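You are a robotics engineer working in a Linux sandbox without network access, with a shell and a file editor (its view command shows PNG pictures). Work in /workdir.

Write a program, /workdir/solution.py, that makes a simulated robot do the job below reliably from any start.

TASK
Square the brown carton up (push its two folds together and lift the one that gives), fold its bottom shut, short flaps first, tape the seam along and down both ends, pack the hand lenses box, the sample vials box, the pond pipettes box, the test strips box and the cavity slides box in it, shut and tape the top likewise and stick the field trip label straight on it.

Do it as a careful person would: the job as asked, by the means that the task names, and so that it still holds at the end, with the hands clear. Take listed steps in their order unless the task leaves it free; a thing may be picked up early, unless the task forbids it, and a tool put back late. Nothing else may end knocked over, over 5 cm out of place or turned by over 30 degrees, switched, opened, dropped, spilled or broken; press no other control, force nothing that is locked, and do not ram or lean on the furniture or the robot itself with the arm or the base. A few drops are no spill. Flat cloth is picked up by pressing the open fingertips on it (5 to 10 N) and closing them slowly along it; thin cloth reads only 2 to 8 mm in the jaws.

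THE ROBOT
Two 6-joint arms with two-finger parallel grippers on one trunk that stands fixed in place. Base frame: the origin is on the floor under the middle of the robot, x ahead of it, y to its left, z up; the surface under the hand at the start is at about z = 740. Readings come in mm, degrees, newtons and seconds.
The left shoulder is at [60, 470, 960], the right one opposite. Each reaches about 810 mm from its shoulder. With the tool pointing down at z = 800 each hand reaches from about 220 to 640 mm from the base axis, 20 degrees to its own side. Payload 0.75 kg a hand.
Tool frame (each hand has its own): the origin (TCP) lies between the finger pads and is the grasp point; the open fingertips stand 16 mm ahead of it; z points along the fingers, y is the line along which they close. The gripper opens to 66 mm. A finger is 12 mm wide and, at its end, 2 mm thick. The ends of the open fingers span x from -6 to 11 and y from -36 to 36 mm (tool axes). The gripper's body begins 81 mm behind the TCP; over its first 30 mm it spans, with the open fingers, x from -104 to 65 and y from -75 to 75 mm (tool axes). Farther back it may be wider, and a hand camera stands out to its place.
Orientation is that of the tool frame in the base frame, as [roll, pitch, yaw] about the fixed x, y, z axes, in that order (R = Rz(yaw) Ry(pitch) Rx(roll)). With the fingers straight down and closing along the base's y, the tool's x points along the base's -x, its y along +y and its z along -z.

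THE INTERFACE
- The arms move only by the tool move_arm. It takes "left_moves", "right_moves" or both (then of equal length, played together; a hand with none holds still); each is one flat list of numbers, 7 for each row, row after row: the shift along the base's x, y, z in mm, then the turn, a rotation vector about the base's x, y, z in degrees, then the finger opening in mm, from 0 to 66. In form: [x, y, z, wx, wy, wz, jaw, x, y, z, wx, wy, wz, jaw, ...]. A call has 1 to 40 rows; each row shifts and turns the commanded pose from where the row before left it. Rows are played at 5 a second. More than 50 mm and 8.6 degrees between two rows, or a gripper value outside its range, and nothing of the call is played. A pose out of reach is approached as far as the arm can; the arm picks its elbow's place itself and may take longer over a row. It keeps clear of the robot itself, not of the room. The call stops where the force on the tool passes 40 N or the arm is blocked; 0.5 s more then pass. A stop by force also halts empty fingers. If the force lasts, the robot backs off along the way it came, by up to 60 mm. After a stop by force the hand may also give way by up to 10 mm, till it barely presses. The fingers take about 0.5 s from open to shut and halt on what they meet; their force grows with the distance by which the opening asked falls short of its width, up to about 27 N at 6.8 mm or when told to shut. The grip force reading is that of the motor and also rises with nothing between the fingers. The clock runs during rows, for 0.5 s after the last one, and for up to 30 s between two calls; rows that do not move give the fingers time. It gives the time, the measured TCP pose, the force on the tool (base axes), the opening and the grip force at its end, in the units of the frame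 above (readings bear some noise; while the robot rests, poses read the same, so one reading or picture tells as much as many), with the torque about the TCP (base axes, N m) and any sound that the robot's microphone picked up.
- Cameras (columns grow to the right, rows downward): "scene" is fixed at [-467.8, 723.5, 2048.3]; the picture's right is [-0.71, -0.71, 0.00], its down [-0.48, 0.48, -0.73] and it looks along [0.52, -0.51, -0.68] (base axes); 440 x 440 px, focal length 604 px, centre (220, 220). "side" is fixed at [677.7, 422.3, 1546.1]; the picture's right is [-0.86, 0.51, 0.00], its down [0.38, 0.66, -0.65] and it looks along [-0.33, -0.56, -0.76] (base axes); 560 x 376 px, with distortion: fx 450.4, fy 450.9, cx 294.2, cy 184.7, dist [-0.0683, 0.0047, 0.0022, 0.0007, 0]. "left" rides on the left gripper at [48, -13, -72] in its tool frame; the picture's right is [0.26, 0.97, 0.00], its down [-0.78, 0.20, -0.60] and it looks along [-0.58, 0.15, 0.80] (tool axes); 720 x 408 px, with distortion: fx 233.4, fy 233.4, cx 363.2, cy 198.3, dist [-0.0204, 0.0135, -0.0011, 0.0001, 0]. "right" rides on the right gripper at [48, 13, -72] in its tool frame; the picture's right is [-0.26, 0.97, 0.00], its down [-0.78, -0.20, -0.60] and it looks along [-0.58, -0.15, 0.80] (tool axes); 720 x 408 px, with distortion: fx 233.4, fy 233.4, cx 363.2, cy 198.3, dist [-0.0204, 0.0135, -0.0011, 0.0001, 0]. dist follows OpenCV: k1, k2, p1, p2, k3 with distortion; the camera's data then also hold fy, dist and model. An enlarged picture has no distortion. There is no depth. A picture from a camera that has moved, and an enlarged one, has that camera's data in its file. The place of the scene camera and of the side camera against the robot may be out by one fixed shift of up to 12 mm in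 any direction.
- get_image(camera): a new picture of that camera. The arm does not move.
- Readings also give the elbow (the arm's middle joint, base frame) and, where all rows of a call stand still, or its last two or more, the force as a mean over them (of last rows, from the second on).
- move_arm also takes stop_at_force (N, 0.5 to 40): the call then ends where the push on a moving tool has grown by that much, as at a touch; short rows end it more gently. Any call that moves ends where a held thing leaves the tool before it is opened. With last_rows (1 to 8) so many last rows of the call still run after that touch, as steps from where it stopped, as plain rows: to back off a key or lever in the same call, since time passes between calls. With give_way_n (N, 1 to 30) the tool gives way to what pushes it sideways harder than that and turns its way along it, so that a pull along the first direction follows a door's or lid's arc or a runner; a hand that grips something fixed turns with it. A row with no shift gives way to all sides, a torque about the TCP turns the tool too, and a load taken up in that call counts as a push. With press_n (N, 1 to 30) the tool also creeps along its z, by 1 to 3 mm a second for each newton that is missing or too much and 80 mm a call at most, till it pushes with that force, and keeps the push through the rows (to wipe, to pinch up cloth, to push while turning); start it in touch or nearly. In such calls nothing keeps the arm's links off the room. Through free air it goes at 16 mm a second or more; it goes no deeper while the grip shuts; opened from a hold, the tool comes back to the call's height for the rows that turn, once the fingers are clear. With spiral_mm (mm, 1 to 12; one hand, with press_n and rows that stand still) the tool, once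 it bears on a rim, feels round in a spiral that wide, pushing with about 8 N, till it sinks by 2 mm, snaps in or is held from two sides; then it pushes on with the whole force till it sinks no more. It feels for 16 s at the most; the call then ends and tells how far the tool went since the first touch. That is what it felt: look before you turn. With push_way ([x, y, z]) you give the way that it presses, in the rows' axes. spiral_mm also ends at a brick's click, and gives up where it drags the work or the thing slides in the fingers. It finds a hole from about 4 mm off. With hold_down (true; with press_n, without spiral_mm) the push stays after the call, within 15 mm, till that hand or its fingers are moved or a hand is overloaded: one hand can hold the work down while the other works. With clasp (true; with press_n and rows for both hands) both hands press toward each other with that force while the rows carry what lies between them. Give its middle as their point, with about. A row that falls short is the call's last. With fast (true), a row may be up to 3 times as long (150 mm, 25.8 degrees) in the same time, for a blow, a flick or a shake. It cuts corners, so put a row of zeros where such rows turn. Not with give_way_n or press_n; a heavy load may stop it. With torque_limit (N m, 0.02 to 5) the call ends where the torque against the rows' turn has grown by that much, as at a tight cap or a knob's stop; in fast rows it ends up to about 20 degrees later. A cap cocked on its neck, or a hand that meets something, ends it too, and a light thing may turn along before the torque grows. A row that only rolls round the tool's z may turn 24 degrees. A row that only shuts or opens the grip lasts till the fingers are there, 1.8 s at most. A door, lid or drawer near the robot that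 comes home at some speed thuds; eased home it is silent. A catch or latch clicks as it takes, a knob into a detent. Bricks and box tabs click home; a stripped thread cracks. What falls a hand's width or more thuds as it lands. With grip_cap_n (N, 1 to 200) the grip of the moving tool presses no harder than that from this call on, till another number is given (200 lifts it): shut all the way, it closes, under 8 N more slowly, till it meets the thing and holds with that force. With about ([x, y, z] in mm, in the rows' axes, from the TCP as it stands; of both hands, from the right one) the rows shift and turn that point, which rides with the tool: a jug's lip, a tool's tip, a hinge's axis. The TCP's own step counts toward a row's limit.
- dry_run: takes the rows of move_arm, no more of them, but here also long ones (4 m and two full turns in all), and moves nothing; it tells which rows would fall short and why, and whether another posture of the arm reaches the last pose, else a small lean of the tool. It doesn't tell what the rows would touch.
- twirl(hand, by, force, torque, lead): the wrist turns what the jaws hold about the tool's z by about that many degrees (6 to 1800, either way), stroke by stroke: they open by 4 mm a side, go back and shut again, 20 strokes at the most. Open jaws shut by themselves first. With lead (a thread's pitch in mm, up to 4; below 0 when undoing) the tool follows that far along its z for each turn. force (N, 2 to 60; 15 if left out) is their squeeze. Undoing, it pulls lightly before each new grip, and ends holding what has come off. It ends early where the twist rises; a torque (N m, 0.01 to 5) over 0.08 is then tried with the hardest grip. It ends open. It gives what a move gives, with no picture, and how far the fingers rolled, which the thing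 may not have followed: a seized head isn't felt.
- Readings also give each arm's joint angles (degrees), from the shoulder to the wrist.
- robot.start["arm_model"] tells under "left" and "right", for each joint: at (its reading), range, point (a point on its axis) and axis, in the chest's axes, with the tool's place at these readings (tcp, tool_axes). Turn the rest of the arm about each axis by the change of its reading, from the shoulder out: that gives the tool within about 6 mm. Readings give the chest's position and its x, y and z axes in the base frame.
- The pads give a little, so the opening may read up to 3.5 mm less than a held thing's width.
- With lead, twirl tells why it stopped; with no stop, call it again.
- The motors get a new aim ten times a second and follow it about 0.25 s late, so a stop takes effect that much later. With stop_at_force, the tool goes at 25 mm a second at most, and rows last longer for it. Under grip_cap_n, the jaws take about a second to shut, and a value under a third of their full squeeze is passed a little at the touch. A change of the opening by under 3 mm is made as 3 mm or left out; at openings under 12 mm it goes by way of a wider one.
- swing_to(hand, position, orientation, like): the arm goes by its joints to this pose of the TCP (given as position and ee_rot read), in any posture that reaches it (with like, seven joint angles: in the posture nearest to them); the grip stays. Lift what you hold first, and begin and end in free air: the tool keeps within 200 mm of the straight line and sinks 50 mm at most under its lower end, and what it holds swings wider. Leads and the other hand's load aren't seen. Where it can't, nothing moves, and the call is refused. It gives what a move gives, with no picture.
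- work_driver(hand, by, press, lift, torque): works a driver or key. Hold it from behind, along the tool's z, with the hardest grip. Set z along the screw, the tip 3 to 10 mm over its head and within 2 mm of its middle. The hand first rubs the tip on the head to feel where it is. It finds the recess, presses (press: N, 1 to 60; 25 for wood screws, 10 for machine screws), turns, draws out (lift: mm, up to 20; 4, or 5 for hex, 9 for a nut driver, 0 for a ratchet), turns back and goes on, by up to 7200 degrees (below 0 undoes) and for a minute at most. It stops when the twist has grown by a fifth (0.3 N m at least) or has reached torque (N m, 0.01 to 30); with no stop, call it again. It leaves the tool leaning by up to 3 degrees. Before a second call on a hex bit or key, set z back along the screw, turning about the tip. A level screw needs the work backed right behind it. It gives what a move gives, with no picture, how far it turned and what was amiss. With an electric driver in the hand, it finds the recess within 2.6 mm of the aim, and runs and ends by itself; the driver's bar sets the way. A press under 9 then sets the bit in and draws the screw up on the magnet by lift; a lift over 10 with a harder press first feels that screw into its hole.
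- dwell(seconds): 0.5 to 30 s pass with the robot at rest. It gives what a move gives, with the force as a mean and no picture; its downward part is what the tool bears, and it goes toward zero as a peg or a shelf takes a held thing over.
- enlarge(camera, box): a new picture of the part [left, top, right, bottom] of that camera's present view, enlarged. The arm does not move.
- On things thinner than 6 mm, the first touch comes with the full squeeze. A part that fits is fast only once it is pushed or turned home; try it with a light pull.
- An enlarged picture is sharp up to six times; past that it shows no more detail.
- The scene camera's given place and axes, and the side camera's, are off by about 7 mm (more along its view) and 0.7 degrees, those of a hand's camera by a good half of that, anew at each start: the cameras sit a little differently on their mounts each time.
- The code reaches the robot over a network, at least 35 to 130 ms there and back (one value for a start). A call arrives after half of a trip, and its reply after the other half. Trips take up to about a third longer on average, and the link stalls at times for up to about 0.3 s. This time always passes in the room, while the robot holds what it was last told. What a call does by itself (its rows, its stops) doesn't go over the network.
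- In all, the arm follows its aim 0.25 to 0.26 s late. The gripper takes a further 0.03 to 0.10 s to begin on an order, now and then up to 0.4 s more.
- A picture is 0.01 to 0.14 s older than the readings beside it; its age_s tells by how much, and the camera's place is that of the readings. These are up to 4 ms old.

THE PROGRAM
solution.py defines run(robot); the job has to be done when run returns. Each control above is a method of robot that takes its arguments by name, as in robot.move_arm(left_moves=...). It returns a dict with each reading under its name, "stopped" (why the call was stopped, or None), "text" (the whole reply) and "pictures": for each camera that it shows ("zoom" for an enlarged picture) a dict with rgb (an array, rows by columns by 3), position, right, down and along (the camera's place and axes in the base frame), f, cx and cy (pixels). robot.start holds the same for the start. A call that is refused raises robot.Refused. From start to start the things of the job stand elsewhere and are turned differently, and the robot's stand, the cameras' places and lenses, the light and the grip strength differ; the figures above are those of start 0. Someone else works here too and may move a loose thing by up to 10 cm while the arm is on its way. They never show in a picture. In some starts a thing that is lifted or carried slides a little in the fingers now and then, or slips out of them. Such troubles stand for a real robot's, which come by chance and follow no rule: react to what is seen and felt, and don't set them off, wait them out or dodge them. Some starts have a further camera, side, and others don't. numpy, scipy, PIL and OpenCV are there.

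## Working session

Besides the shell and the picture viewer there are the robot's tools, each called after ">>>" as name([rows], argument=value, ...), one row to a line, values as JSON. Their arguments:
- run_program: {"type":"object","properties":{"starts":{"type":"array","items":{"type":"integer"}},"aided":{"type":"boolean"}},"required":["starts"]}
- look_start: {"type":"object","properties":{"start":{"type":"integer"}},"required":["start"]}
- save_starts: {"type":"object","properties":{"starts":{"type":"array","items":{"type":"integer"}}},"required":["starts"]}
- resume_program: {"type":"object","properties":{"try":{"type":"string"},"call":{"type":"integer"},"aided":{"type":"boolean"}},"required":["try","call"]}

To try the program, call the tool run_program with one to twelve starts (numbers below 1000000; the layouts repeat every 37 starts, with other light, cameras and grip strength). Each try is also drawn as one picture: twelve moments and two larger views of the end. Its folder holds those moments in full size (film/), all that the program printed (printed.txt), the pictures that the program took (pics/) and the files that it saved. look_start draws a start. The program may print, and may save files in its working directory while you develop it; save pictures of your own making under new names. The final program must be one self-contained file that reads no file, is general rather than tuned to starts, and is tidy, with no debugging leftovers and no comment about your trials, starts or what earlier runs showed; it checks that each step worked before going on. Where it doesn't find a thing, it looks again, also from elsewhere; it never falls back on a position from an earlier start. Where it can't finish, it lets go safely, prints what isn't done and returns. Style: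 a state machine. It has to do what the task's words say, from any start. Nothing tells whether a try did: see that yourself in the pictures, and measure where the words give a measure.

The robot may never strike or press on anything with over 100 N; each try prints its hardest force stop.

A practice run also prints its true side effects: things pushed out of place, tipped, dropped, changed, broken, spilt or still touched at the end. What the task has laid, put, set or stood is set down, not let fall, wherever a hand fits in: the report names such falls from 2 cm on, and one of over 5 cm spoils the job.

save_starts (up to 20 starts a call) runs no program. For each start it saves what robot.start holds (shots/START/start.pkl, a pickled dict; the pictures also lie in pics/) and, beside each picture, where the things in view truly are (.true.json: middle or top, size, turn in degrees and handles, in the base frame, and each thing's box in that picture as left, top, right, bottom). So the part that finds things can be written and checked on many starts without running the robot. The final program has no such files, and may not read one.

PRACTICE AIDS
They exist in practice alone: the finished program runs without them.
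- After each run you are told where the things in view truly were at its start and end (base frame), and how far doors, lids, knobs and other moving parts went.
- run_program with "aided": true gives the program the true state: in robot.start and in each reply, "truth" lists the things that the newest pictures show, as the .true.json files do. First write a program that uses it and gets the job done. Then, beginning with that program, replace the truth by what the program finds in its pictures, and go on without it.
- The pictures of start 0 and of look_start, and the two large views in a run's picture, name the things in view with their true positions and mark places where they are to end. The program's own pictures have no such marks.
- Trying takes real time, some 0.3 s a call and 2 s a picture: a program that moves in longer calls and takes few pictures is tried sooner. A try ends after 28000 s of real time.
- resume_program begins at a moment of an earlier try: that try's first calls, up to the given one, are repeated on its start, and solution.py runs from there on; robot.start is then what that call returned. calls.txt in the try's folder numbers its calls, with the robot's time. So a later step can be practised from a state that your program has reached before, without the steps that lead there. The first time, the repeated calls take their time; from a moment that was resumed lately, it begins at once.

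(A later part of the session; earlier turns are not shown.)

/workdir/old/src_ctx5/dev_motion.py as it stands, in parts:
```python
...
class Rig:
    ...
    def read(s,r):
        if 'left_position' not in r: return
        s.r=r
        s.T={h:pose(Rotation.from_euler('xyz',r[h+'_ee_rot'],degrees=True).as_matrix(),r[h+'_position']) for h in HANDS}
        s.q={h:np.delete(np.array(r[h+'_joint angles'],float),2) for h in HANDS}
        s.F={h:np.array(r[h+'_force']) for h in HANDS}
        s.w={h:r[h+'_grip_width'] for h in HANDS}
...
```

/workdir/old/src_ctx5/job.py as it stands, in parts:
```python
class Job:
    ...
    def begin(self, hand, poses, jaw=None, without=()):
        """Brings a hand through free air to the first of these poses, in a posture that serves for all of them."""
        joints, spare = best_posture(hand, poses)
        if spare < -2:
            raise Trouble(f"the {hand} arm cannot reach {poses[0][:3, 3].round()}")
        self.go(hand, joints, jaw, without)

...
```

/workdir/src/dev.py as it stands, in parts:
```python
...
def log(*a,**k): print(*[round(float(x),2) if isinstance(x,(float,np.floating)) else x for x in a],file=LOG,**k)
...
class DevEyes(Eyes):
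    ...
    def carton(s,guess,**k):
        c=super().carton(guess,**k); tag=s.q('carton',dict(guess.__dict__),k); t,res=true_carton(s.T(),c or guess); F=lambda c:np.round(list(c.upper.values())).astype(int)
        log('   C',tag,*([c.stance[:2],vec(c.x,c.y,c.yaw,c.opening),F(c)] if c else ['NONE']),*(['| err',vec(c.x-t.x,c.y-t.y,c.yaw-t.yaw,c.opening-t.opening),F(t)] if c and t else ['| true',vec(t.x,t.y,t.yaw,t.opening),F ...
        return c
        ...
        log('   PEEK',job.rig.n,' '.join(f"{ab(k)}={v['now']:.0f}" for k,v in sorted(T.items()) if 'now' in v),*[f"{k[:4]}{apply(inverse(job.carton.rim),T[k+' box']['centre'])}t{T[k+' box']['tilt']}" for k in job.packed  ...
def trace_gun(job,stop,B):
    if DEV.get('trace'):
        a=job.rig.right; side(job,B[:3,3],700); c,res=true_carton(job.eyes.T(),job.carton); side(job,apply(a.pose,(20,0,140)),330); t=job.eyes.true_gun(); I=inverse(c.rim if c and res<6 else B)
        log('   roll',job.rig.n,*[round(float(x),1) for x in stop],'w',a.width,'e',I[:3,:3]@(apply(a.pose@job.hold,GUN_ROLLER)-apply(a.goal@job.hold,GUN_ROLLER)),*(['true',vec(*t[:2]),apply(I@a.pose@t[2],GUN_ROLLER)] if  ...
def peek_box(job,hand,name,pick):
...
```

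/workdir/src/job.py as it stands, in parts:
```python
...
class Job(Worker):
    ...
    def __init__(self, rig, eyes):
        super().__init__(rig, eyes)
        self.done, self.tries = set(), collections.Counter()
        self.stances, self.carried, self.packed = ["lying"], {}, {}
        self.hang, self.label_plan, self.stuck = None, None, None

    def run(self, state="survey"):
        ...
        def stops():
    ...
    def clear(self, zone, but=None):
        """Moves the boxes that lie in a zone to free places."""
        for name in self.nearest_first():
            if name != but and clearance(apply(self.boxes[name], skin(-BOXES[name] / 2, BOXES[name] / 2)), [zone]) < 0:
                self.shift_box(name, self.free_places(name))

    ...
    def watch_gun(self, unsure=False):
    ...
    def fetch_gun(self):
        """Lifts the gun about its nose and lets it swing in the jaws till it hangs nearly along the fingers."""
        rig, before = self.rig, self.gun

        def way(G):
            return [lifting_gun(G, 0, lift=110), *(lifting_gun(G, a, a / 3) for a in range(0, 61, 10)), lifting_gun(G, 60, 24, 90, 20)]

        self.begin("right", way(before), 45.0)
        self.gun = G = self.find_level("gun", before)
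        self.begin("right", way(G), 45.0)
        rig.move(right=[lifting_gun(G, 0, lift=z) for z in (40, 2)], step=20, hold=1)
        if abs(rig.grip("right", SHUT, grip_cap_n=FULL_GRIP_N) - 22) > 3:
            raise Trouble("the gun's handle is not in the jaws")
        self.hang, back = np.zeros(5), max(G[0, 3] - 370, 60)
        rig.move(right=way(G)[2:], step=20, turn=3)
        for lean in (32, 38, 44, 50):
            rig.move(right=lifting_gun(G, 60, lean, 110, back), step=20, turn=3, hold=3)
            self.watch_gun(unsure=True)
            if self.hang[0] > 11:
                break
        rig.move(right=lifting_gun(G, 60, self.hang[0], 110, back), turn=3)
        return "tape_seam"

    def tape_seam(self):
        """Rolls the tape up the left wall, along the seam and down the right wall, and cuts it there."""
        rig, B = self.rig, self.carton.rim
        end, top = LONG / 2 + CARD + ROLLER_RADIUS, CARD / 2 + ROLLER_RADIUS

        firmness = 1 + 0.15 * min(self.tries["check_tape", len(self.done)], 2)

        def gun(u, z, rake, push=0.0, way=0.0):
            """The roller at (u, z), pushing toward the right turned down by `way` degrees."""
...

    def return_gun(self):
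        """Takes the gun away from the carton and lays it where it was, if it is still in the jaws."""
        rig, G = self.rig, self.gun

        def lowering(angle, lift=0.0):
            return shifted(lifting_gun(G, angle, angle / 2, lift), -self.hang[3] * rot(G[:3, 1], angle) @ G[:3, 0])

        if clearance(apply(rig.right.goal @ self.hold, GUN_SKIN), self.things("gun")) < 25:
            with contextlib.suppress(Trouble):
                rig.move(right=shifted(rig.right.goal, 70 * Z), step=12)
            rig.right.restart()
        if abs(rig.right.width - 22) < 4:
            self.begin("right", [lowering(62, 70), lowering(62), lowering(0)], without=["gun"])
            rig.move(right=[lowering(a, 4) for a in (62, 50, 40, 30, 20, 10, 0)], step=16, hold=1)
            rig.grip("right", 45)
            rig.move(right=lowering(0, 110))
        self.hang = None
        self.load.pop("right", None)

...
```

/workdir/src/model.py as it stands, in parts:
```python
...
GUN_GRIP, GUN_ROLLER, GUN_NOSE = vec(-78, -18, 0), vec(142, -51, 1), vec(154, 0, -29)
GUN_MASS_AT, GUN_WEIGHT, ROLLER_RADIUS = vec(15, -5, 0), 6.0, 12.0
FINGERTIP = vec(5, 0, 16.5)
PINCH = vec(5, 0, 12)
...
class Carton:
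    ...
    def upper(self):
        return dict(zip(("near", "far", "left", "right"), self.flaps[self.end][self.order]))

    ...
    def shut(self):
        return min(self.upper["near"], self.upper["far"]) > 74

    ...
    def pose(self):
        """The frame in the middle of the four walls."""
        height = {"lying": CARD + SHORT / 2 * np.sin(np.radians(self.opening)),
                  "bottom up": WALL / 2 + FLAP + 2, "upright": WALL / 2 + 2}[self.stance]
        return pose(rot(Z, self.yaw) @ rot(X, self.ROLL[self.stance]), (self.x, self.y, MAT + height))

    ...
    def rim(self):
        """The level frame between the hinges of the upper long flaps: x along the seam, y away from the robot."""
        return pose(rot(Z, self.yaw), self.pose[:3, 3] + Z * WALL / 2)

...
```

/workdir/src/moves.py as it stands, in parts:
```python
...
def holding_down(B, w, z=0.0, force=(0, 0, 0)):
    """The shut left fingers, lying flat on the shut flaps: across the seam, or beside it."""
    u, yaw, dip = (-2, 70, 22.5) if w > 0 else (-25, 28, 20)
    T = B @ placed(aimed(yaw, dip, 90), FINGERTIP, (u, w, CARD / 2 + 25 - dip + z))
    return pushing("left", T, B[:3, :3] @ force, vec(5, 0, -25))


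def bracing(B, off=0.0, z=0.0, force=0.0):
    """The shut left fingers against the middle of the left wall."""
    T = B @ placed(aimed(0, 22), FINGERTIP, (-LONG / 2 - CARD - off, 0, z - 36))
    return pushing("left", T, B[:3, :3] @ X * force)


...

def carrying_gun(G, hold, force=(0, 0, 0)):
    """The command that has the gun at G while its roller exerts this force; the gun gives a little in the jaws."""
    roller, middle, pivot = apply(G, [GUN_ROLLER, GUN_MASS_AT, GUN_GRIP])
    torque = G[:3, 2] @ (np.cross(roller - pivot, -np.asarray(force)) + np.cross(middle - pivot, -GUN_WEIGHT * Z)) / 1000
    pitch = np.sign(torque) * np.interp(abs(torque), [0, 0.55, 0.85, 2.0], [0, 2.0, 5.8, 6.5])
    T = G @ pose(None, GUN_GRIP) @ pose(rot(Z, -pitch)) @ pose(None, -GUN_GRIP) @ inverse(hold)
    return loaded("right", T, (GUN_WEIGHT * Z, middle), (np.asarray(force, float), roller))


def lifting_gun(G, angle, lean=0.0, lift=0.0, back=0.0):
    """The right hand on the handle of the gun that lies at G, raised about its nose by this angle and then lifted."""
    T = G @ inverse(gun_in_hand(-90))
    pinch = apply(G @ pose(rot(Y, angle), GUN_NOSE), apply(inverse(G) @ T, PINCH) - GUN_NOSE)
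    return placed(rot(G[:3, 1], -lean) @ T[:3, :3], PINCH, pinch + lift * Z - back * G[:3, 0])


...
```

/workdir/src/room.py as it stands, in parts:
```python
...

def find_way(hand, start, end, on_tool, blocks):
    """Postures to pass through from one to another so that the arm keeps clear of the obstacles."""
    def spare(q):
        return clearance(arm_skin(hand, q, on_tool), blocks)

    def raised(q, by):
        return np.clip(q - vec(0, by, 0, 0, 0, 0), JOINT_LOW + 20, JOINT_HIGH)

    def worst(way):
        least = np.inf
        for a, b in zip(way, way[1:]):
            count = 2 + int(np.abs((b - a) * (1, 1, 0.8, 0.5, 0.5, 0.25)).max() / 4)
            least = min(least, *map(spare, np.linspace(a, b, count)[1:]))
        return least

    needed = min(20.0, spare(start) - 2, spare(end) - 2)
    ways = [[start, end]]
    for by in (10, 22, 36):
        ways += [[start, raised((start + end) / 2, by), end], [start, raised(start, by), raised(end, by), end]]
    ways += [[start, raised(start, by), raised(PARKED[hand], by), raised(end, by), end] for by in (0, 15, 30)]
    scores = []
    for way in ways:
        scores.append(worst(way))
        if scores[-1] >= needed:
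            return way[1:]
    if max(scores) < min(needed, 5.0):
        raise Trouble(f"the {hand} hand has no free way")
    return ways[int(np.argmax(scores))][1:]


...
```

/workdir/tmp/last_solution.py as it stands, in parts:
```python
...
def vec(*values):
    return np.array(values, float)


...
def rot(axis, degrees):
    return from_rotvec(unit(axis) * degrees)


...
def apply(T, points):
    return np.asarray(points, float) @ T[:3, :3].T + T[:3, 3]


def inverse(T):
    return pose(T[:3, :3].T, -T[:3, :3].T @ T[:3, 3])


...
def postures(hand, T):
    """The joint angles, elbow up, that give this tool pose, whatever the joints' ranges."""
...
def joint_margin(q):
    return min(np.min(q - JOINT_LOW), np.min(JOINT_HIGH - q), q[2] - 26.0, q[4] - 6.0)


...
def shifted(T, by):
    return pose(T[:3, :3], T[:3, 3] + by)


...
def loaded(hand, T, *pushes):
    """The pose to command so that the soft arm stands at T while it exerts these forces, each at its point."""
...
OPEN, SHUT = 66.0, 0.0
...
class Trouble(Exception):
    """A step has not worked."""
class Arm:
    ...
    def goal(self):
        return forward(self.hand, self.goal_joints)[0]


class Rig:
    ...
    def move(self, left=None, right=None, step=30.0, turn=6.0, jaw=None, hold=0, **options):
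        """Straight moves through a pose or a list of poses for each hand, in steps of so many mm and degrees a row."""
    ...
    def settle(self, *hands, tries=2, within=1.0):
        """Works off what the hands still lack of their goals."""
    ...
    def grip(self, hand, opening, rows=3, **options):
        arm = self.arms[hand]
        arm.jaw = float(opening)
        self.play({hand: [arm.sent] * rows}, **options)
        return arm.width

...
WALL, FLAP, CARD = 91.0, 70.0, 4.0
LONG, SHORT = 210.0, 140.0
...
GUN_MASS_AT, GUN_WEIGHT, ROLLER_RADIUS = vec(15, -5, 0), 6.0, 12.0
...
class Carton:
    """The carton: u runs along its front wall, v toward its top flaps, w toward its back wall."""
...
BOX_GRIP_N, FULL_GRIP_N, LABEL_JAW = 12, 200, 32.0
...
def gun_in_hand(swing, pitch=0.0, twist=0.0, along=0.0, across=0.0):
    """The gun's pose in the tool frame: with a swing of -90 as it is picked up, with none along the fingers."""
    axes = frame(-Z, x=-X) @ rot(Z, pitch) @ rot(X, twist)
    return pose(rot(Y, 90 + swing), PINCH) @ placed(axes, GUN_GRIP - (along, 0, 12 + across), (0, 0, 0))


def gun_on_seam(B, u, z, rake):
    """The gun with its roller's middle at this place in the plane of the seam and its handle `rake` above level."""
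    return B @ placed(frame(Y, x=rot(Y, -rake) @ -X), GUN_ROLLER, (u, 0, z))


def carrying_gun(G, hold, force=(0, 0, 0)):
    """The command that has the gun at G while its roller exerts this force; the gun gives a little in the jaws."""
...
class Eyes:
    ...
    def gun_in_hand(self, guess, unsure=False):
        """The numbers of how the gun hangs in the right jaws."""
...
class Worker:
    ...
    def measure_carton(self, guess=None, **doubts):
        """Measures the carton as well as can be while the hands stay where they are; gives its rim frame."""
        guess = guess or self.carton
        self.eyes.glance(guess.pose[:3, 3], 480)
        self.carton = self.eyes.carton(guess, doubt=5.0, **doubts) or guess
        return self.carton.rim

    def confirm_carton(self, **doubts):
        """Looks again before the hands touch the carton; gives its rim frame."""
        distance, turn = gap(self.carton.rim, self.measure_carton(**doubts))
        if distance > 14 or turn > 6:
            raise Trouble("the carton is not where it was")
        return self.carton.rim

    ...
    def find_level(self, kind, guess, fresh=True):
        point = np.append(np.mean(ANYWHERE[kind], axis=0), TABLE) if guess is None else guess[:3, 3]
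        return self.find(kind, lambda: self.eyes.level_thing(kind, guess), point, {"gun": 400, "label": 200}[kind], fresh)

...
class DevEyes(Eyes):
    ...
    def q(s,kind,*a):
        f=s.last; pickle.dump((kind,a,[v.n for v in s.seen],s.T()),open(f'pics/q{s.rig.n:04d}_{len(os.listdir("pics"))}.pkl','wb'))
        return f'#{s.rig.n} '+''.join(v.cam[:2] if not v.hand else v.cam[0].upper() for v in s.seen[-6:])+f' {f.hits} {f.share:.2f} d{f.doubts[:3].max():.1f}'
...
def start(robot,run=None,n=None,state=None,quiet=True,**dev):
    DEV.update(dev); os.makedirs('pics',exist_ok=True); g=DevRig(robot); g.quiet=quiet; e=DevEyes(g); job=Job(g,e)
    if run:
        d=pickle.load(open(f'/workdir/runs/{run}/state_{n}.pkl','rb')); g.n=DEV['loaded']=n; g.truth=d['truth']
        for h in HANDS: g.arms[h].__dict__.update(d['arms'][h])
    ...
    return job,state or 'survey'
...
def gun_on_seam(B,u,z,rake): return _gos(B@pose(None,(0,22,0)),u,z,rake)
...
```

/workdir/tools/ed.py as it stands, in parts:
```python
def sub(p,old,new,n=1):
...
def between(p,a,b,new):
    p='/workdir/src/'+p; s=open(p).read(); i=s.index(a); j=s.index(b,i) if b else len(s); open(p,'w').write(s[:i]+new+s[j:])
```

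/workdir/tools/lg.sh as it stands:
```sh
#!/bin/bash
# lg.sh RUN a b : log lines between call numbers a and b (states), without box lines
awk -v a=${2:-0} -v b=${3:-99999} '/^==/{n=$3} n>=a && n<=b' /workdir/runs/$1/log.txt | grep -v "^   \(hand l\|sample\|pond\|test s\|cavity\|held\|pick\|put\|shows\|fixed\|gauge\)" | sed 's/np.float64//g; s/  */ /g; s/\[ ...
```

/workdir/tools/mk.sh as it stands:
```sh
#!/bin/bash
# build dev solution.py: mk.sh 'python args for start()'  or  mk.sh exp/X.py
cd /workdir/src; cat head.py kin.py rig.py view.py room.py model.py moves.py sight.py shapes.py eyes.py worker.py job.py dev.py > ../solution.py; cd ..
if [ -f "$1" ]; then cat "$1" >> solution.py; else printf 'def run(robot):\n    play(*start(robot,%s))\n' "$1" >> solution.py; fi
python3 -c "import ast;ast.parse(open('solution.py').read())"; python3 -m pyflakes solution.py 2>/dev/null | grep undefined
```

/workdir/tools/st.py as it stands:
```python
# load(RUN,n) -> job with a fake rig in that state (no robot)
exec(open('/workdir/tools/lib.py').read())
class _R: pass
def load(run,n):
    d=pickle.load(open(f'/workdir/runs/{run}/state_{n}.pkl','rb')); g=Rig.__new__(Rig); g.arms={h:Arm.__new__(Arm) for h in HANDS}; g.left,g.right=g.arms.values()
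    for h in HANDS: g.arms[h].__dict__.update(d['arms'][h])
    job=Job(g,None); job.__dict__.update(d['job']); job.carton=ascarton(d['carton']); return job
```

```bash
cd /workdir; cat tools/lib.py; cat > tmp/r1.py <<'EOF'
exec(open('/workdir/tools/st.py').read())
end, top = LONG / 2 + CARD + ROLLER_RADIUS, CARD / 2 + ROLLER_RADIUS
PATH=[(190,55,62,0,0),(0,70,55,0,0),(-90,60,55,0,0),(-end-25,25,64,0,0),(-end-22,-20,78,0,0),(-end,-46,83,7,0),(-end,-4,78,7,0),(-108,17,76,4,45),(-86,top,75,10,90),(-40,top,58,10,90),(30,top,36,9,90),(85,top,14,8,90),(127,0,12,0,0),(end,-20,14,7,180),(end,-50,24,7,180),(end,-54,54,4.5,180),(end+2,-54,62,4,180),(end+60,20,70,0,0)]
for stance,xs,y in (('bottom up',(322,345,362),None),('upright',(340,352,366),-158)):
  for x in xs:
    for dy,yaw in ((0,-90),(-14,-84),(14,-96),(14,-84),(-14,-96)):
        c=Carton(stance,x,(y or -162-.2*(x-322))+dy,yaw); B=c.rim; out=[]
        for sw in (-10,-5,0,5,10,15,20,25,30,35,40):
            hold=gun_in_hand(sw,0,0,3,4); ms=[]
            for u,z,r,p,way in PATH:
                T=carrying_gun(gun_on_seam(B,u,z,r),hold,B[:3,:3]@rot(Y,way)@X*p); q=postures('right',T)
                ms.append(joint_margin(q[0]) if q else -99)
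            out.append('%3.0f/%-2d'%(min(ms),np.argmin(ms)))
        print(stance[:2],x,'%3d'%dy,yaw,*out)
EOF
python3 tmp/r1.py
```

```text
import os,glob
_c=os.getcwd(); os.chdir('/tmp')
for _f in ['head','kin','rig','view','room','model','moves','sight','shapes','eyes','worker','job','dev']: exec(compile(open(f'/workdir/src/{_f}.py').read(),f'/workdir/src/{_f}.py','exec'))
os.chdir(_c)
def views(run): return [asview(pickle.load(open(f,'rb'))) for f in sorted(glob.glob(f'/workdir/runs/{run}/pics/v*.pkl'))]
def survey(run,n=36):
    d=pickle.load(open(f'/workdir/runs/{run}/state_{n}.pkl','rb')); V=[v for v in views(run) if v.n<=n and v.hand]
    for v in V: v.correct(d['arms'][v.hand]['offsets'],d['arms'][v.hand]['mount'])
    for h in HANDS:
        c=colour_cast([v for v in V if v.hand==h])
        for v in V:
            if v.hand==h: v.cast=c
    return V,d
COL={'card':(170,120,60),'tape':(255,200,120),'red':(255,0,0),'mat':(60,120,160),'hand lenses':(0,220,0),'sample vials':(255,255,0),'pond pipettes':(255,110,0),'test strips':(190,0,255),'cavity slides':(0,0,255),'robot':(0,0,0),'white':(255,255,255)}
def classes(v):
    im=np.full(v.rgb.shape,150.)
    for k in ('card','mat','white','robot','pond pipettes','tape','red','hand lenses','sample vials','test strips','cavity slides'):
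        a=paint(v,k)[...,None]; im=im*(1-a)+a*COL[k]
    return im.astype('uint8')
def overlay(v,parts,reach=4,spacing=7,crop=True,size=400):
    k=2; im=cv2.resize(v.rgb,None,fx=k,fy=k,interpolation=cv2.INTER_CUBIC); allp=[]
    for name,own,hid in parts:
        _,_,P,out=outline(v,own,hid,spacing)
        if len(P)<3: continue
        off,found,cov,g=find_edges(v,name,P,out,reach); px=(v.project(P)+.5)*k-.5; allp.append(px)
        for p,o,f,c in zip(px,off,found,cov): cv2.circle(im,(int(round(p[0])),int(round(p[1]))),2,(0,255,255) if f and abs(o)<2.2 else (255,255,0) if f else (90,90,255) if c else (255,0,255),-1)
    if not allp: return None
    if crop:
        a=np.vstack(allp); c=(a.min(0)+a.max(0))/2; r=int(np.ptp(a,axis=0).max()/2+30)
        im=cv2.resize(cv2.getRectSubPix(im,(2*r,2*r),tuple(map(float,c))),(size,size),interpolation=cv2.INTER_AREA)
    return im
def sheet(ims,cols,out='/workdir/tmp/a.png'):
    ims=[i for i in ims if i is not None]
    while len(ims)%cols: ims.append(ims[0]*0)
    cv2.imwrite(out,np.vstack([np.hstack(ims[i:i+cols]) for i in range(0,len(ims),cols)])[...,::-1])
bo 322   0 -90 -99/5  -99/5   -0/5    9/5   15/5   21/5   24/12  26/12  28/12  30/12  26/14
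bo 322 -14 -84  -0/6    6/0   11/0   13/12  16/12  19/12  21/12  24/12  26/12  28/12  31/12
bo 322  14 -96 -99/4  -99/5  -99/5  -99/5   -5/5    5/5   12/5   17/5   22/5   20/14  17/14
bo 322  14 -84 -99/5  -99/5   -7/5    6/5   14/5   20/5   24/12  27/12  29/12  31/12  33/14
bo 322 -14 -96 -99/5   -4/5    5/5   11/5   17/5   21/12  23/12  24/12  26/12  25/14  21/14
bo 345   0 -90 -99/4  -99/5  -99/5    2/5   11/5   18/5   23/5   27/12  29/12  31/12  30/14
bo 345 -14 -84 -99/5    0/6   10/6   13/12  16/12  19/12  22/12  24/12  27/12  30/12  32/12
bo 345  14 -96 -99/4  -99/4  -99/5  -99/5  -99/5   -2/5    8/5   15/5   20/5   23/14  19/14
bo 345  14 -84 -99/4  -99/5  -99/5   -1/5   10/5   18/5   24/5   27/12  30/12  32/12  35/12
bo 345 -14 -96 -99/5  -99/5   -7/5    5/5   12/5   18/5   23/5   26/12  28/12  27/14  24/14
bo 362   0 -90 -99/4  -99/4  -99/5   -7/5    7/5   15/5   21/5   27/5   30/12  32/12  33/14
bo 362 -14 -84 -99/5  -99/6    4/6   13/12  16/12  19/12  22/12  25/12  28/12  30/12  33/12
bo 362  14 -96 -99/4  -99/4  -99/4  -99/5  -99/5  -99/5    4/5   12/5   19/5   24/5   22/14
bo 362  14 -84 -99/4  -99/4  -99/5  -99/5    6/5   15/5   22/5   28/12  30/12  33/12  35/13
bo 362 -14 -96 -99/4  -99/5  -99/5   -3/5    8/5   15/5   21/5   26/5   29/12  30/14  26/14
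up 340   0 -90   9/5   16/5   21/5   25/12  28/12  30/12  32/12  34/12  31/11  27/11  24/16
up 340 -14 -84  12/12  15/12  18/12  20/12  23/12  26/12  28/12  31/12  33/12  30/9   26/9 
up 340  14 -96 -99/5    1/5    9/5   15/5   20/5   24/5   27/11  24/11  20/11  17/11  13/11
up 340  14 -84   4/5   13/5   19/5   23/12  26/12  28/12  31/12  33/12  34/9   30/9   26/9 
up 340 -14 -96  14/5   19/5   24/5   27/12  29/12  31/12  31/11  28/11  25/11  21/11  18/11
up 352   0 -90   3/5   11/5   18/5   23/5   28/12  30/12  32/12  34/12  33/11  29/11  23/16
up 352 -14 -84  12/12  15/12  17/12  20/12  23/12  26/12  28/12  31/12  33/12  30/9   25/9 
up 352  14 -96 -99/5  -99/5    2/5   10/5   16/5   21/5   26/5   25/11  22/11  18/11  15/11
up 352  14 -84  -5/5    7/5   15/5   22/5   26/12  28/12  31/12  33/12  34/9   29/9   25/9 
up 352 -14 -96   9/5   15/5   20/5   25/5   29/5   31/12  33/11  29/11  26/11  22/11  19/11
up 366   0 -90 -99/5    4/5   13/5   19/5   25/5   30/5   32/12  34/12  34/9   30/16  22/16
up 366 -14 -84  11/12  14/12  17/12  20/12  23/12  26/12  28/12  31/12  33/13  29/9   24/9 
up 366  14 -96 -99/5  -99/5  -99/5    3/5   11/5   17/5   23/5   27/5   24/11  20/11  14/16
up 366  14 -84 -99/5   -1/5   10/5   18/5   24/5   28/12  31/12  33/13  34/9   29/9   24/9 
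up 366 -14 -96  -0/5    8/5   15/5   21/5   25/5   30/5   33/12  31/11  28/11  24/11  20/16
```

```bash
cd /workdir; cp -r src old/src_ctx9; cat tools/ed.py; cat > tmp/e1.py <<'EOF'
exec(open('/workdir/tools/ed.py').read())
between('moves.py','def carrying_gun(','def lifting_gun(','''def holding_gun(G, hold, force):
    """The hand that has the gun at G while its roller exerts this force; the gun gives a little in the jaws."""
    roller, middle, pivot = apply(G, [GUN_ROLLER, GUN_MASS_AT, GUN_GRIP])
    torque = G[:3, 2] @ (np.cross(roller - pivot, -force) + np.cross(middle - pivot, -GUN_WEIGHT * Z)) / 1000
    pitch = np.sign(torque) * np.interp(abs(torque), [0, 0.55, 0.85, 2.0], [0, 2.0, 5.8, 6.5])
    return G @ pose(None, GUN_GRIP) @ pose(rot(Z, -pitch)) @ pose(None, -GUN_GRIP) @ inverse(hold)


def carrying_gun(G, hold, force):
    """The command that brings the soft arm to that pose."""
    roller, middle = apply(G, [GUN_ROLLER, GUN_MASS_AT])
    return loaded("right", holding_gun(G, hold, force), (GUN_WEIGHT * Z, middle), (force, roller))


''')
between('job.py','    def tape_seam(self):','    def return_gun(self):','''    def gun_at(self, u, z, rake, push=0.0, way=0.0):
        """The gun with its roller at (u, z), and its push: toward the right, turned down by `way` degrees."""
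        B = self.carton.rim
        return gun_on_seam(B, u, z, rake), B[:3, :3] @ rot(Y, way) @ X * (push + self.firmer * (push > 0))

    def roll(self, *stops, step=8, braced=False):
        """Takes the roller through such stops, and trims the commands that follow by what it misses of the last."""
        rig, B = self.rig, self.carton.rim
        guns = [self.gun_at(*stop) for stop in stops]
        against = [bracing(B, force=np.linalg.norm(force)) for _, force in guns] if braced else None
        rig.move(left=against, right=[carrying_gun(shifted(G, self.trim), self.hold, force) for G, force in guns],
                 step=step, turn=4, hold=1)
        (G, force), roller = guns[-1], apply(self.hold, GUN_ROLLER)
        miss = apply(holding_gun(G, self.hold, force), roller) - apply(rig.right.pose, roller)
        log("   miss", B[:3, :3].T @ miss, B[:3, :3].T @ self.trim, self.firmer, end=" ")  # dev
        trace_gun(self, stops[-1], B)  # dev
        miss -= force * (miss @ force) / max(force @ force, 1e-6)
        if np.linalg.norm(miss) > 22:
            raise Trouble("something holds the tape gun up")
        self.trim = np.clip(self.trim + 0.7 * miss, -14, 14)

    def lay_tape(self, *stops, **how):
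        """Rolls through stops, and presses harder at the last one till the tape is heard to take."""
        self.rig.sounds.clear()
        DEV["heard"] = 0  # dev
        self.roll(*stops, **how)
        while "rip" not in self.rig.sounds and self.firmer < 3:
            self.firmer += 1
            self.roll(stops[-1], **how)

    def hover(self, *stops, **how):
        """Takes the roller through free air, and trims its place at the last stop."""
        self.firmer = min(self.tries["check_tape", len(self.done)], 2)
        self.roll(*stops, **how)
        self.roll(stops[-1])

    def tape_left_wall(self):
        """Sets the roller on the left wall, rolls it up and sets it on the seam."""
        rig, end, top = self.rig, ROLLER_END, ROLLER_TOP
        self.trim = 25 * self.carton.rim[:3, 1]
        over = [self.gun_at(*stop) for stop in ((190, 55, 62), (0, 70, 55), (-90, 60, 55))]
        rig.move(right=[carrying_gun(shifted(G, self.trim), self.hold, force) for G, force in over], step=24, turn=4)
        self.trim = np.zeros(3)
        self.roll((-end - 25, 25, 64), (-end - 22, -20, 78), step=24)
        self.watch_gun(unsure=True)
        B = self.confirm_carton(flaps=0.0)
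        self.hover((-end - 10, -46, 83), step=10)
        if self.carton.end == "bottom":
            rig.move(left=holding_down(B, 12, 0, vec(-2, 0, -19)))
        self.lay_tape((-end, -46, 83, 6), step=3)
        self.roll((-end, -46, 83, 6))
        for z in (-26, -6):
            self.lay_tape((-end, z, 83 - (z + 46) / 8.4, 6), step=4)
        self.hover((-end - 3, 0, 78), (-end - 2, top + 6, 77), (-106, top + 9, 76), (-91, top + 8, 75), step=6)
        self.lay_tape((-90, top, 75, 9, 90), step=4)
        self.watch_gun()
        u, w, z = apply(inverse(self.measure_carton(flaps=0.0)) @ rig.right.pose @ gun_in_hand(*self.hang), GUN_ROLLER)
        log("   roller", u, w, z)  # dev
        if u < -106 or abs(w) > 16 or z > top + 10:
            raise Trouble("the roller does not stand on the seam")
        return "tape_seam"

    def tape_seam(self):
        """Rolls the tape along the seam, while the left hand holds the carton beside it."""
        rig, B = self.rig, self.carton.rim
        rig.move(left=[holding_down(B, 12, 0, -3 * Z), holding_down(B, 12, 20), holding_down(B, -48, 25),
                       holding_down(B, -48, 0, -12 * Z)], step=12, hold=1)
        for u, rake, push in ((-65, 67, 10), (-40, 58, 10), (-10, 48, 9.5), (20, 39, 9), (48, 29, 9), (74, 18, 8)):
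            self.lay_tape((u, ROLLER_TOP, rake, push, 90))
        rig.move(left=[holding_down(B, -48, 0, -3 * Z), holding_down(B, -48, 45)])
        return "tape_right_wall"

    def tape_right_wall(self):
        """Rolls the tape to the seam's end and down the right wall, and cuts it there; the left hand backs the carton."""
        rig, end, top = self.rig, ROLLER_END, ROLLER_TOP
        self.begin("left", [bracing(self.carton.rim, off, z) for off, z in ((25, 60), (0, 0))], SHUT)
        self.watch_gun()
        B = self.confirm_carton(flaps=0.0)
        rig.move(left=[bracing(B, 20), bracing(B, 3)], step=15)
        self.lay_tape((97, top, 13, 8, 90), step=5)
        self.hover((100, top + 3, 12), (end + 2, top + 2, 12), (end + 9, top - 4, 12), step=6)
        self.roll((end + 9, -10, 12), step=6)
        self.lay_tape((end, -12, 13, 7, 180), step=3, braced=True)
        for z, rake in ((-32, 18), (-51, 24)):
            self.lay_tape((end, z, rake, 7, 180), step=4, braced=True)
        for stop in ((end, -52, 40, 6, 180), (end, -54, 54, 4.5, 180), (end + 2, -54, 62, 4, 180)):
            self.roll(stop, braced=True)
        rig.move(left=bracing(B, 8), right=carrying_gun(gun_on_seam(B, end + 12, -52, 60), self.hold, 0 * Z), step=5)
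        rig.move(left=[bracing(B, 20), bracing(B, 30, 60)], step=15, turn=4,
                 right=[carrying_gun(gun_on_seam(B, *stop), self.hold, 0 * Z) for stop in ((end + 30, -50, 60), (end + 60, 20, 70))])
        self.busy.clear()
        return "put_gun_back"

''')
sub('job.py','''        return "tape_seam"

    def gun_at''','''        return "tape_left_wall"

    def gun_at''')
sub('job.py','''        self.hang, self.label_plan, self.stuck = None, None, None
''','''        self.hang, self.trim, self.firmer = None, np.zeros(3), 0
        self.label_plan, self.stuck = None, None
''')
sub('model.py','FINGERTIP = vec','ROLLER_END, ROLLER_TOP = LONG / 2 + CARD + ROLLER_RADIUS, CARD / 2 + ROLLER_RADIUS\nFINGERTIP = vec')
sub('model.py','self.upper["far"]) > 74','self.upper["far"]) > 60')
sub('room.py','def find_way(hand, start, end, on_tool, blocks):','def find_way(hand, start, end, on_tool, blocks):')
sub('dev.py',"def trace_gun(job,stop,B):\n    if DEV.get('trace'):","def trace_gun(job,stop,B):\n    if not DEV.get('trace'): log(*[round(float(x)) for x in stop[:2]])\n    if DEV.get('trace'):")
sub('dev.py',"""log('   roll',job.rig.n,*[round(float(x),1) for x in stop],'w',a.width,'e',I[:3,:3]@(apply(a.pose@job.hold,GUN_ROLLER)-apply(a.goal@job.hold,GUN_ROLLER)),""","""log(job.rig.n,*[round(float(x)) for x in stop[:4]],'w',a.width,""")
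EOF
python3 tmp/e1.py; tools/mk.sh "'101_start3',1213,state='tape_left_wall',halt=0,trace=1,stop='fetch_label'"
```

```text
def sub(p,old,new,n=1):
    p='/workdir/src/'+p; s=open(p).read(); assert s.count(old)>=1,(p,old); s=s.replace(old,new) if n==0 else s.replace(old,new,n); open(p,'w').write(s)
def between(p,a,b,new):
    p='/workdir/src/'+p; s=open(p).read(); i=s.index(a); j=s.index(b,i) if b else len(s); open(p,'w').write(s[:i]+new+s[j:])
```

>>> resume_program(try="101_start3", call=1213, aided=true)

```text
start 3: the program ran to its end; ended at 1756 s after 134 calls; force stops 0; side effects: none; picture: runs/105_start3/film.png
truly, at the start (base frame, mm): brown carton middle [352.0, -262.0, 743.0], turned -100.0 degrees; hand lenses box middle [301.0, 65.0, 756.0], turned 169.0 degrees; brown carton inside top [313.0, -256.0, 815.0], turned -100.0 degrees; sample vials box middle [374.0, -25.0, 757.0], turned -18.0 degrees; pond pipettes box middle [400.0, 89.0, 754.0], turned -89.0 degrees; test strips box middle [520.0, 184.0, 753.0], turned 179.0 degrees; cavity slides box middle [500.0, 88.0, 751.0], turned 158.0 degrees; field trip label middle [635.0, -134.0, 815.0], turned -106.0 degrees; brown carton back top flap middle [408.0, -414.0, 752.0], turned to 0.0 degrees (shut 90.0, open 0.0); brown carton back wall middle [328.0, -400.0, 752.0], turned to 178.0 degrees (shut 90.0, open 0.0); brown carton front top flap middle [432.0, -276.0, 743.0], turned to 0.0 degrees (shut 90.0, open 0.0); brown carton right top flap middle [398.0, -448.0, 746.0], turned to -0.0 degrees (shut 90.0, open 0.0); brown carton left top flap middle [434.0, -241.0, 750.0], turned to 0.0 degrees (shut 90.0, open 0.0); brown carton right wall middle [322.0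, -435.0, 746.0], turned to 2.0 degrees (shut 90.0, open 0.0); brown carton left wall middle [358.0, -228.0, 750.0], turned to 2.0 degrees (shut 90.0, open 0.0); brown carton back bottom flap middle [248.0, -386.0, 752.0], turned to 0.0 degrees (shut 90.0, open 0.0)
truly, at the end (base frame, mm): brown carton middle [400.0, -177.0, 789.0], turned -96.0 degrees; field trip label middle [635.0, -134.0, 815.0], turned -106.0 degrees; brown carton left wall middle [339.0, -65.0, 789.0], turned to 88.7 degrees (shut 90.0, open 0.0); brown carton left top flap middle [336.0, -101.0, 831.0], turned to 89.9 degrees (shut 90.0, open 0.0); brown carton right top flap middle [320.0, -242.0, 831.0], turned to 89.9 degrees (shut 90.0, open 0.0); brown carton right wall middle [317.0, -278.0, 789.0], turned to 88.7 degrees (shut 90.0, open 0.0); brown carton left bottom flap middle [336.0, -101.0, 747.0], turned to 89.7 degrees (shut 90.0, open 0.0); brown carton right bottom flap middle [320.0, -242.0, 747.0], turned to 89.7 degrees (shut 90.0, open 0.0); brown carton front top flap middle [364.0, -174.0, 834.0], turned to 90.2 degrees (shut 90.0, open 0.0); brown carton back top flap middle [292.0, -169.0, 834.0], turned to 90.2 degrees (shut 90.0, open 0.0); brown carton back wall middle [257.0, -166.0, 789.0], turned to 91.3 degrees (shut 90.0, open 0.0); brown carton front bottom flap middle [364.0, -174.0, 743.0], turned to 90.0 degrees (shut 90.0, open 0.0); red tape gun middle [494.0, -625.0, 769.0], turned 11.0 degrees; label feeder middle [667.0, -143.0, 777.0], turned -106.0 degrees
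truly, parts that move: brown carton back top flap turns from 90 (shut) to 0 (open) degrees: 0 at the start, 0 to 90.3 on the way, 90.2 at the end; brown carton back wall turns from 90 (shut) to 0 (open) degrees: 178 at the start, 91.2 to 178 on the way, 91.3 at the end; brown carton front top flap turns from 90 (shut) to 0 (open) degrees: 0 at the start, 0 to 90.4 on the way, 90.2 at the end; brown carton right top flap turns from 90 (shut) to 0 (open) degrees: -0 at the start, -0 to 90 on the way, 89.9 at the end; brown carton left top flap turns from 90 (shut) to 0 (open) degrees: 0 at the start, 0 to 90 on the way, 89.9 at the end; brown carton right wall turns from 90 (shut) to 0 (open) degrees: 2 at the start, 2 to 88.8 on the way, 88.7 at the end; brown carton left wall turns from 90 (shut) to 0 (open) degrees: 2 at the start, 2 to 88.8 on the way, 88.7 at the end; brown carton back bottom flap turns from 90 (shut) to 0 (open) degrees: 0 at the start, 0 to 0 on the way, 0 at the end
```

```bash
cd /workdir; W=190 tools/lg.sh 105_start3
```

```text
== tape_left_wall 1213 t0
 miss [2.3 5.3 -1.6] [0. 0. 0.] 0 1217 -143 -20 78 w 21.6 true [13.6 -0.7] [-146.4 -3.9 -18.4] C [0.6 -0.2 -0.1 88.8] 1
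 hang #1220 Rscsi 407 0.44 d0.5 [13.5 -0.7 0.6 1.4 6.2] | true [13.6 -0.7] roller err [-0.9 -0.5 -1.2]
 C #1224 LRscsi 310 0.71 d0.9 up [332.5 -164.2 -92.6 89.1] [90 90 90 90] | err [-0.6 -1.2 0.3 0.3] [90 90 90 90] 
 miss [0.8 0.8 -2.6] [1.7 3.7 -1.1] 0 1227 -131 -46 83 w 21.6 true [13.4 0.2] [-133.6 -2.8 -44.7] C [-1.2 0.6 -0.3 88.8] 1
 miss [0.9 -0.7 -0.5] [2.2 4.3 -3. ] 0 1230 -131 -46 83 w 21.6 true [13.5 -0.3] [-131.7 -1.6 -47.3] C [-1.2 0.6 -0.3 88.8] 1
 miss [-1.8 -3.4 1.6] [2.8 3.8 -3.3] 0 1233 -121 -46 83 6 w 22.6 true [14.7 6.3] [-120.1 -3.6 -49.4] C [-1.2 0.6 -0.3 88.8] 1 rip
 miss [-2.2 -1.9 1.7] [2.8 1.4 -2.2] 0 1236 -121 -46 83 6 w 22.6 true [14.3 6.4] [-120.1 -3. -49.4] C [-1.2 0.6 -0.3 88.8] 1
 miss [-2.1 0.5 2.9] [2.8 0.1 -1. ] 0 1239 -121 -26 81 6 w 22.6 true [14.4 6.7] [-121.3 -6.1 -30.7] C [-1.2 0.6 -0.3 88.8] 1 snap rip
 miss [-1.8 1.4 0.9] [2.8 0.5 1. ] 0 1242 -121 -6 78 6 w 22.6 true [14.5 6.1] [-119.2 -6.8 -8.4] C [-1.2 0.6 -0.3 88.8] 1 rip
 miss [0.1 3. -2.6] [2.8 1.4 1.7] 0 1245 -91 22 75 w 21.6 true [14.1 0.6] [-96.2 -6.7 22.4] C [-1.2 0.6 -0.3 88.8] 1
 miss [1. 1.1 -0.2] [2.9 3.5 -0.1] 0 1248 -91 22 75 w 21.6 true [14.2 0.7] [-97. -4.7 20.3] C [-1.2 0.6 -0.3 88.8] 1
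 miss [-0.6 -1.6 -2.1] [3.6 4.3 -0.3] 0 1251 -90 14 75 9 w 21.6 true [14.4 0.8] [-91.9 -3.3 13.5] C [-1.2 0.6 -0.3 88.8] 1 rip
 hang #1254 Rscsi 305 0.52 d0.5 [14.1 -0. 0.8 2. 6.2] | true [14.4 0.8] roller err [-1.9 -3.3 -2.4]
 C #1258 LRscsi 284 0.72 d0.8 up [332.4 -162.7 -92.1 89.4] [90 90 90 90] | err [-0.7 0.3 0.8 0.6] [90 90 90 90] 
 roller -87.88 0.08 15.29
== tape_seam 1258 t0
 miss [0.5 4.8 -1.3] [3.2 3.2 -0.3] 0 1262 -65 14 67 10 w 21.6 true [14. 0.6] [-66.2 -6.3 13.4] C [1.1 1.6 -0.2 88.8] 1 rip rip
 miss [-0.2 -0.4 -2.5] [3.5 6.5 -0.3] 0 1265 -40 14 58 10 w 21.6 true [14.6 1. ] [-38.9 -2.7 13.1] C [1.2 1.8 -0.2 88.8] 1 rip
 miss [-2.3 -1.5 -0.2] [3.4 6.2 -0.3] 0 1268 -10 14 48 10 w 22.2 true [14.3 4.2] [-9.1 -1.7 13.3] C [1.5 1.8 -0.3 88.7] 1 rip rip
 miss [-1. 0.4 1. ] [1.8 5.2 -0.3] 0 1271 20 14 39 9 w 22.6 true [14.5 6.3] [17.6 -4.6 13.6] C [1.6 1.8 -0.3 88.7] 1 rip
 miss [0.6 1.2 1.8] [1.1 5.4 -0.3] 0 1274 48 14 29 9 w 22.6 true [14.5 6.3] [44.4 -5.1 12.2] C [1.8 1.8 -0.2 88.7] 1 rip
 miss [-0.1 2.6 1.6] [1.5 6.3 -0.3] 0 1277 74 14 18 8 w 22.6 true [14.3 6.4] [70.9 -6.1 12.3] C [1.8 2.1 -0.4 88.7] 1 rip
== tape_right_wall 1278 t1689
 hang #1283 LRscsi 346 0.54 d0.4 [14.6 6.1 -0.2 0.6 5.9] | true [14.3 6.4] roller err [-1.7 0.9 -2. ]
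 C #1287 LRscsi 354 0.73 d0.9 up [333.4 -164.3 -92.2 89.2] [90 90 90 90] | err [-1.3 0.5 0.2 0.5] [90 90 90 90] 
 miss [2.1 -0.9 1.8] [1.5 8.1 -0.3] 0 1291 97 14 13 8 w 22.6 true [14.9 7.2] [90.5 -2.9 14.5] C [0.5 1.3 -0.2 88.7] 1 rip
 miss [-0.5 -3.4 0.5] [3. 7.4 -0.3] 0 1294 130 10 12 w 21.6 true [14.4 0.1] [125.1 1.7 13.6] C [0.5 1.3 -0.2 88.7] 1
 miss [-1.4 -1.5 1.5] [2.6 5. 0.1] 0 1297 130 10 12 w 21.6 true [14.5 0.7] [124.4 -0.3 15. ] C [0.5 1.3 -0.2 88.7] 1
 miss [0.4 -0.2 1. ] [1.6 4. 1.1] 0 1300 130 -10 12 w 21.6 true [14.5 0.2] [123.3 -2.5 -6.4] C [0.5 1.3 -0.2 88.7] 1
 miss [-3.7 -1.2 4. ] [1.9 3.8 1.8] 0 1303 121 -12 13 7 w 22.8 true [14.5 -5.4] [119.9 1.8 -18.5] C [1.8 1.6 -1.9 88.7] 1 rip
 miss [-3.1 -3.4 -3.9] [1.9 3. 4.6] 0 1306 121 -32 18 7 w 22.8 true [14.2 -5.6] [120. 4.7 -30.9] C [1. 2.8 -2.2 88.7] 1
 miss [-3.2 -1.4 1.6] [1.9 0.6 1.8] 1 1309 121 -32 18 7 w 22.8 true [14.3 -5.9] [120.8 2.2 -37.1] C [1.4 2.8 -2.3 88.7] 1
 miss [-3.4 -1.2 1.6] [1.9 -0.4 3. ] 2 1312 121 -32 18 7 w 22.8 true [14.4 -5.4] [119.8 2.4 -34.9] C [1.4 2.7 -2.5 88.7] 1
 miss [-3.2 0.3 -0.3] [1.9 -1.3 4.1] 3 1315 121 -32 18 7 w 22.8 true [14.8 -5.4] [120. -0.7 -32.9] C [1.4 2.7 -2.5 88.7] 1
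 miss [-3.7 0.7 -3.3] [1.9 -1.1 3.9] 3 1318 121 -51 24 7 w 22.8 true [14.2 -5.5] [120.4 1.1 -49. ] C [1.5 2.7 -2.5 88.7] 1 rip snap rip
 miss [-3.9 -1.6 -1.6] [1.9 -0.6 1.6] 3 1321 121 -52 40 6 w 22.8 true [14.3 -5.6] [119.9 3.9 -52. ] C [1.8 2.7 -2.4 88.7] 1 rip
 miss [-5.1 -1.3 -3.8] [1.9 -1.7 0.5] 3 1324 121 -54 54 4 w 22.8 true [14.6 -5.9] [122.5 3. -52.8] C [1.4 3. -2.6 88.7] 1 rip snap
 miss [-6.5 -7.8 -5.1] [1.9 -2.6 -2.2] 3 1327 123 -54 62 4 w 22.8 true [15.5 -5.7] [127.6 6.2 -51.1] C [-0.2 3.9 -3.2 88.7] 1
== put_gun_back 1329 t1728
 red tape gun #1337 LRscsi 327 0.62 d0.9 [508.5 -618. 769. 11.9] | err [1.4 -1.6 0. 0.4] 
== check_tape 1337 t0
 C #1347 scsiLRscsi 810 0.75 d0.4 up [338. -167.1 -95.1 88.9] [92 87 83 79] | err [0.9 -2.6 0.3 0.2] [90 90 90 90] 
 tape 81 79 78 76 75 74 73 72 71 71 72 70 64 65 66 68 66 57 60 42 43 45 68 71 71
== fetch_label 1347 t0
```

```bash
cd /workdir; cat > tmp/e1.py <<'EOF'
exec(open('/workdir/tools/ed.py').read())
between('job.py','    def lay_tape(self','    def hover(','''    def lay_tape(self, *stops, **how):
        """Rolls to each stop, and presses harder at the last one till the tape is heard to take."""
        self.rig.sounds.clear()
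        DEV["heard"] = 0  # dev
        for stop in stops:
            self.roll(stop, **how)
        while "rip" not in self.rig.sounds and self.firmer < 3:
            self.firmer += 1
            self.roll(stops[-1], **how)

''')
sub('job.py','''        for z in (-26, -6):
            self.lay_tape((-end, z, 83 - (z + 46) / 8.4, 6), step=4)
''','''        self.lay_tape((-end, -26, 81, 6), (-end, -6, 78, 6), step=4)
''')
sub('job.py','''        for z, rake in ((-32, 18), (-51, 24)):
            self.lay_tape((end, z, rake, 7, 180), step=4, braced=True)
''','''        self.lay_tape((end, -32, 18, 7, 180), (end, -51, 24, 7, 180), step=4, braced=True)
''')
EOF
python3 tmp/e1.py; cat > exp/t2.py <<'EOF'
def run(robot):
    job,state=start(robot,'101_start16',429,halt=0)
    rig=job.rig; before=job.gun
    for shift,lean in ((4,40),(8,30)):
        def way(G): return [lifting_gun(G, 0, lift=110), *(lifting_gun(G, a, a / 3) for a in range(0, 61, 10)), lifting_gun(G, 60, 24, 90, 20)]
        job.begin("right", way(job.gun), 45.0)
        job.gun = G0 = job.find_level("gun", job.gun); G=G0@pose(None,(-shift,0,0))
        rig.move(right=[lifting_gun(G, 0, lift=z) for z in (40, 2)], step=20, hold=1); rig.settle('right')
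        rig.grip("right", SHUT, grip_cap_n=FULL_GRIP_N)
        job.hang, back = np.zeros(5), max(G[0, 3] - 370, 60)
        rig.move(right=way(G)[2:], step=20, turn=3)
        rig.move(right=lifting_gun(G, 60, lean, 110, back), step=20, turn=3, hold=3)
        job.watch_gun(True)
        for cap in (22,18,15,12,10,200):
            rig.grip('right',SHUT,rows=6,grip_cap_n=cap); log('cap',cap,rig.right.width,rig.right.squeeze); job.watch_gun(True)
        job.return_gun()
EOF
tools/mk.sh exp/t2.py
```

```text
(no output)
```

>>> resume_program(try="101_start16", call=429, aided=true)

```text
start 16: the program crashed; ended at 546 s after 47 calls; force stops 0; side effects: pond box back bottom is still touched; pond box front bottom is still touched; picture: runs/106_start16/film.png
truly, at the start (base frame, mm): brown carton middle [469.0, -143.0, 743.0], turned -76.0 degrees; hand lenses box middle [455.0, 65.0, 756.0], turned 73.0 degrees; brown carton inside top [431.0, -153.0, 815.0], turned -76.0 degrees; sample vials box middle [407.0, 191.0, 757.0], turned -102.0 degrees; pond pipettes box middle [648.0, 90.0, 754.0], turned -134.0 degrees; test strips box middle [357.0, 71.0, 753.0], turned -47.0 degrees; cavity slides box middle [529.0, 150.0, 751.0], turned 174.0 degrees; field trip label middle [663.0, -109.0, 815.0], turned -89.0 degrees; brown carton back bottom flap middle [425.0, -299.0, 752.0], turned to 0.0 degrees (shut 90.0, open 0.0); brown carton front bottom flap middle [390.0, -164.0, 743.0], turned to 0.0 degrees (shut 90.0, open 0.0); brown carton back wall middle [504.0, -279.0, 752.0], turned to 178.0 degrees (shut 90.0, open 0.0); brown carton left bottom flap middle [385.0, -129.0, 750.0], turned to 0.0 degrees (shut 90.0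, open 0.0); brown carton right bottom flap middle [438.0, -332.0, 746.0], turned to -0.0 degrees (shut 90.0, open 0.0); brown carton left wall middle [460.0, -109.0, 750.0], turned to 2.0 degrees (shut 90.0, open 0.0); brown carton right wall middle [513.0, -313.0, 746.0], turned to 2.0 degrees (shut 90.0, open 0.0); brown carton back top flap middle [583.0, -259.0, 752.0], turned to 0.0 degrees (shut 90.0, open 0.0)
truly, at the end (base frame, mm): brown carton middle [300.0, -159.0, 858.0], turned -87.0 degrees; hand lenses box middle [336.0, 311.0, 756.0], turned 150.0 degrees; brown carton inside top [372.0, -155.0, 898.0], turned -87.0 degrees; sample vials box middle [407.0, 191.0, 757.0], turned -102.0 degrees; pond pipettes box middle [461.0, 387.0, 754.0], turned 54.0 degrees; test strips box middle [499.0, 269.0, 753.0], turned -24.0 degrees; cavity slides box middle [522.0, 153.0, 751.0], turned 174.0 degrees; field trip label middle [663.0, -109.0, 815.0], turned -89.0 degrees; brown carton front bottom flap middle [336.0, -157.0, 906.0], turned to 86.3 degrees (shut 90.0, open 0.0); brown carton back bottom flap middle [408.0, -160.0, 906.0], turned to 86.3 degrees (shut 90.0, open 0.0); brown carton left bottom flap middle [367.0, -88.0, 900.0], turned to 89.6 degrees (shut 90.0, open 0.0); brown carton right bottom flap middle [377.0, -230.0, 900.0], turned to 89.6 degrees (shut 90.0, open 0.0); brown carton back wall middle [444.0, -158.0, 858.0], turned to 92.7 degrees (shut 90.0, open 0.0); brown carton left wall middle [367.0, -52.0, 858.0], turned to 87.3 degrees (shut 90.0, open 0.0); red tape gun middle [543.0, -578.0, 789.0], turned -55.0 degrees; brown carton right wall middle [377.0, -265.0, 858.0], turned to 87.3 degrees (shut 90.0, open 0.0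)
truly, parts that move: brown carton back bottom flap turns from 90 (shut) to 0 (open) degrees: 0 at the start, -6.5 to 89.6 on the way, 86.3 at the end; brown carton front bottom flap turns from 90 (shut) to 0 (open) degrees: 0 at the start, -4.1 to 90 on the way, 86.3 at the end; brown carton back wall turns from 90 (shut) to 0 (open) degrees: 178 at the start, 45.4 to 178 on the way, 92.7 at the end; brown carton left bottom flap turns from 90 (shut) to 0 (open) degrees: 0 at the start, 0 to 99 on the way, 89.6 at the end; brown carton right bottom flap turns from 90 (shut) to 0 (open) degrees: -0 at the start, -0.1 to 111.3 on the way, 89.6 at the end; brown carton left wall turns from 90 (shut) to 0 (open) degrees: 2 at the start, 2 to 134.6 on the way, 87.3 at the end; brown carton right wall turns from 90 (shut) to 0 (open) degrees: 2 at the start, 2 to 134.6 on the way, 87.3 at the end; brown carton back top flap turns from 90 (shut) to 0 (open) degrees: 0 at the start, 0 to 3.2 on the way, 0.1 at the end
Traceback (most recent call last):
  File "solution.py", line 2557, in run
    job.return_gun()
    ~~~~~~~~~~~~~~^^
  File "solution.py", line 2289, in return_gun
    rig.move(right=[lowering(a, 4) for a in (62, 50, 40, 30, 20, 10, 0)], step=16, hold=1)
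    ~~~~~~~~^^^^^^^^^^^^^^^^^^^^^^^^^^^^^^^^^^^^^^^^^^^^^^^^^^^^^^^^^^^^^^^^^^^^^^^^^^^^^^
  File "solution.py", line 335, in move
    self.drive({hand: track[1:] for hand, track in tracks.items()}, hold, **options)
    ~~~~~~~~~~^^^^^^^^^^^^^^^^^^^^^^^^^^^^^^^^^^^^^^^^^^^^^^^^^^^^^^^^^^^^^^^^^^^^^^
  File "solution.py", line 313, in drive
    self.play(sent, **options)
    ~~~~~~~~~^^^^^^^^^^^^^^^^^
  File "solution.py", line 300, in play
    raise Trouble(f"a move fell short: {why}")
<run_path>.Trouble: a move fell short: stopped in row 15 (right hand): the held thing left the tool; the commanded pose is now the measured one
```

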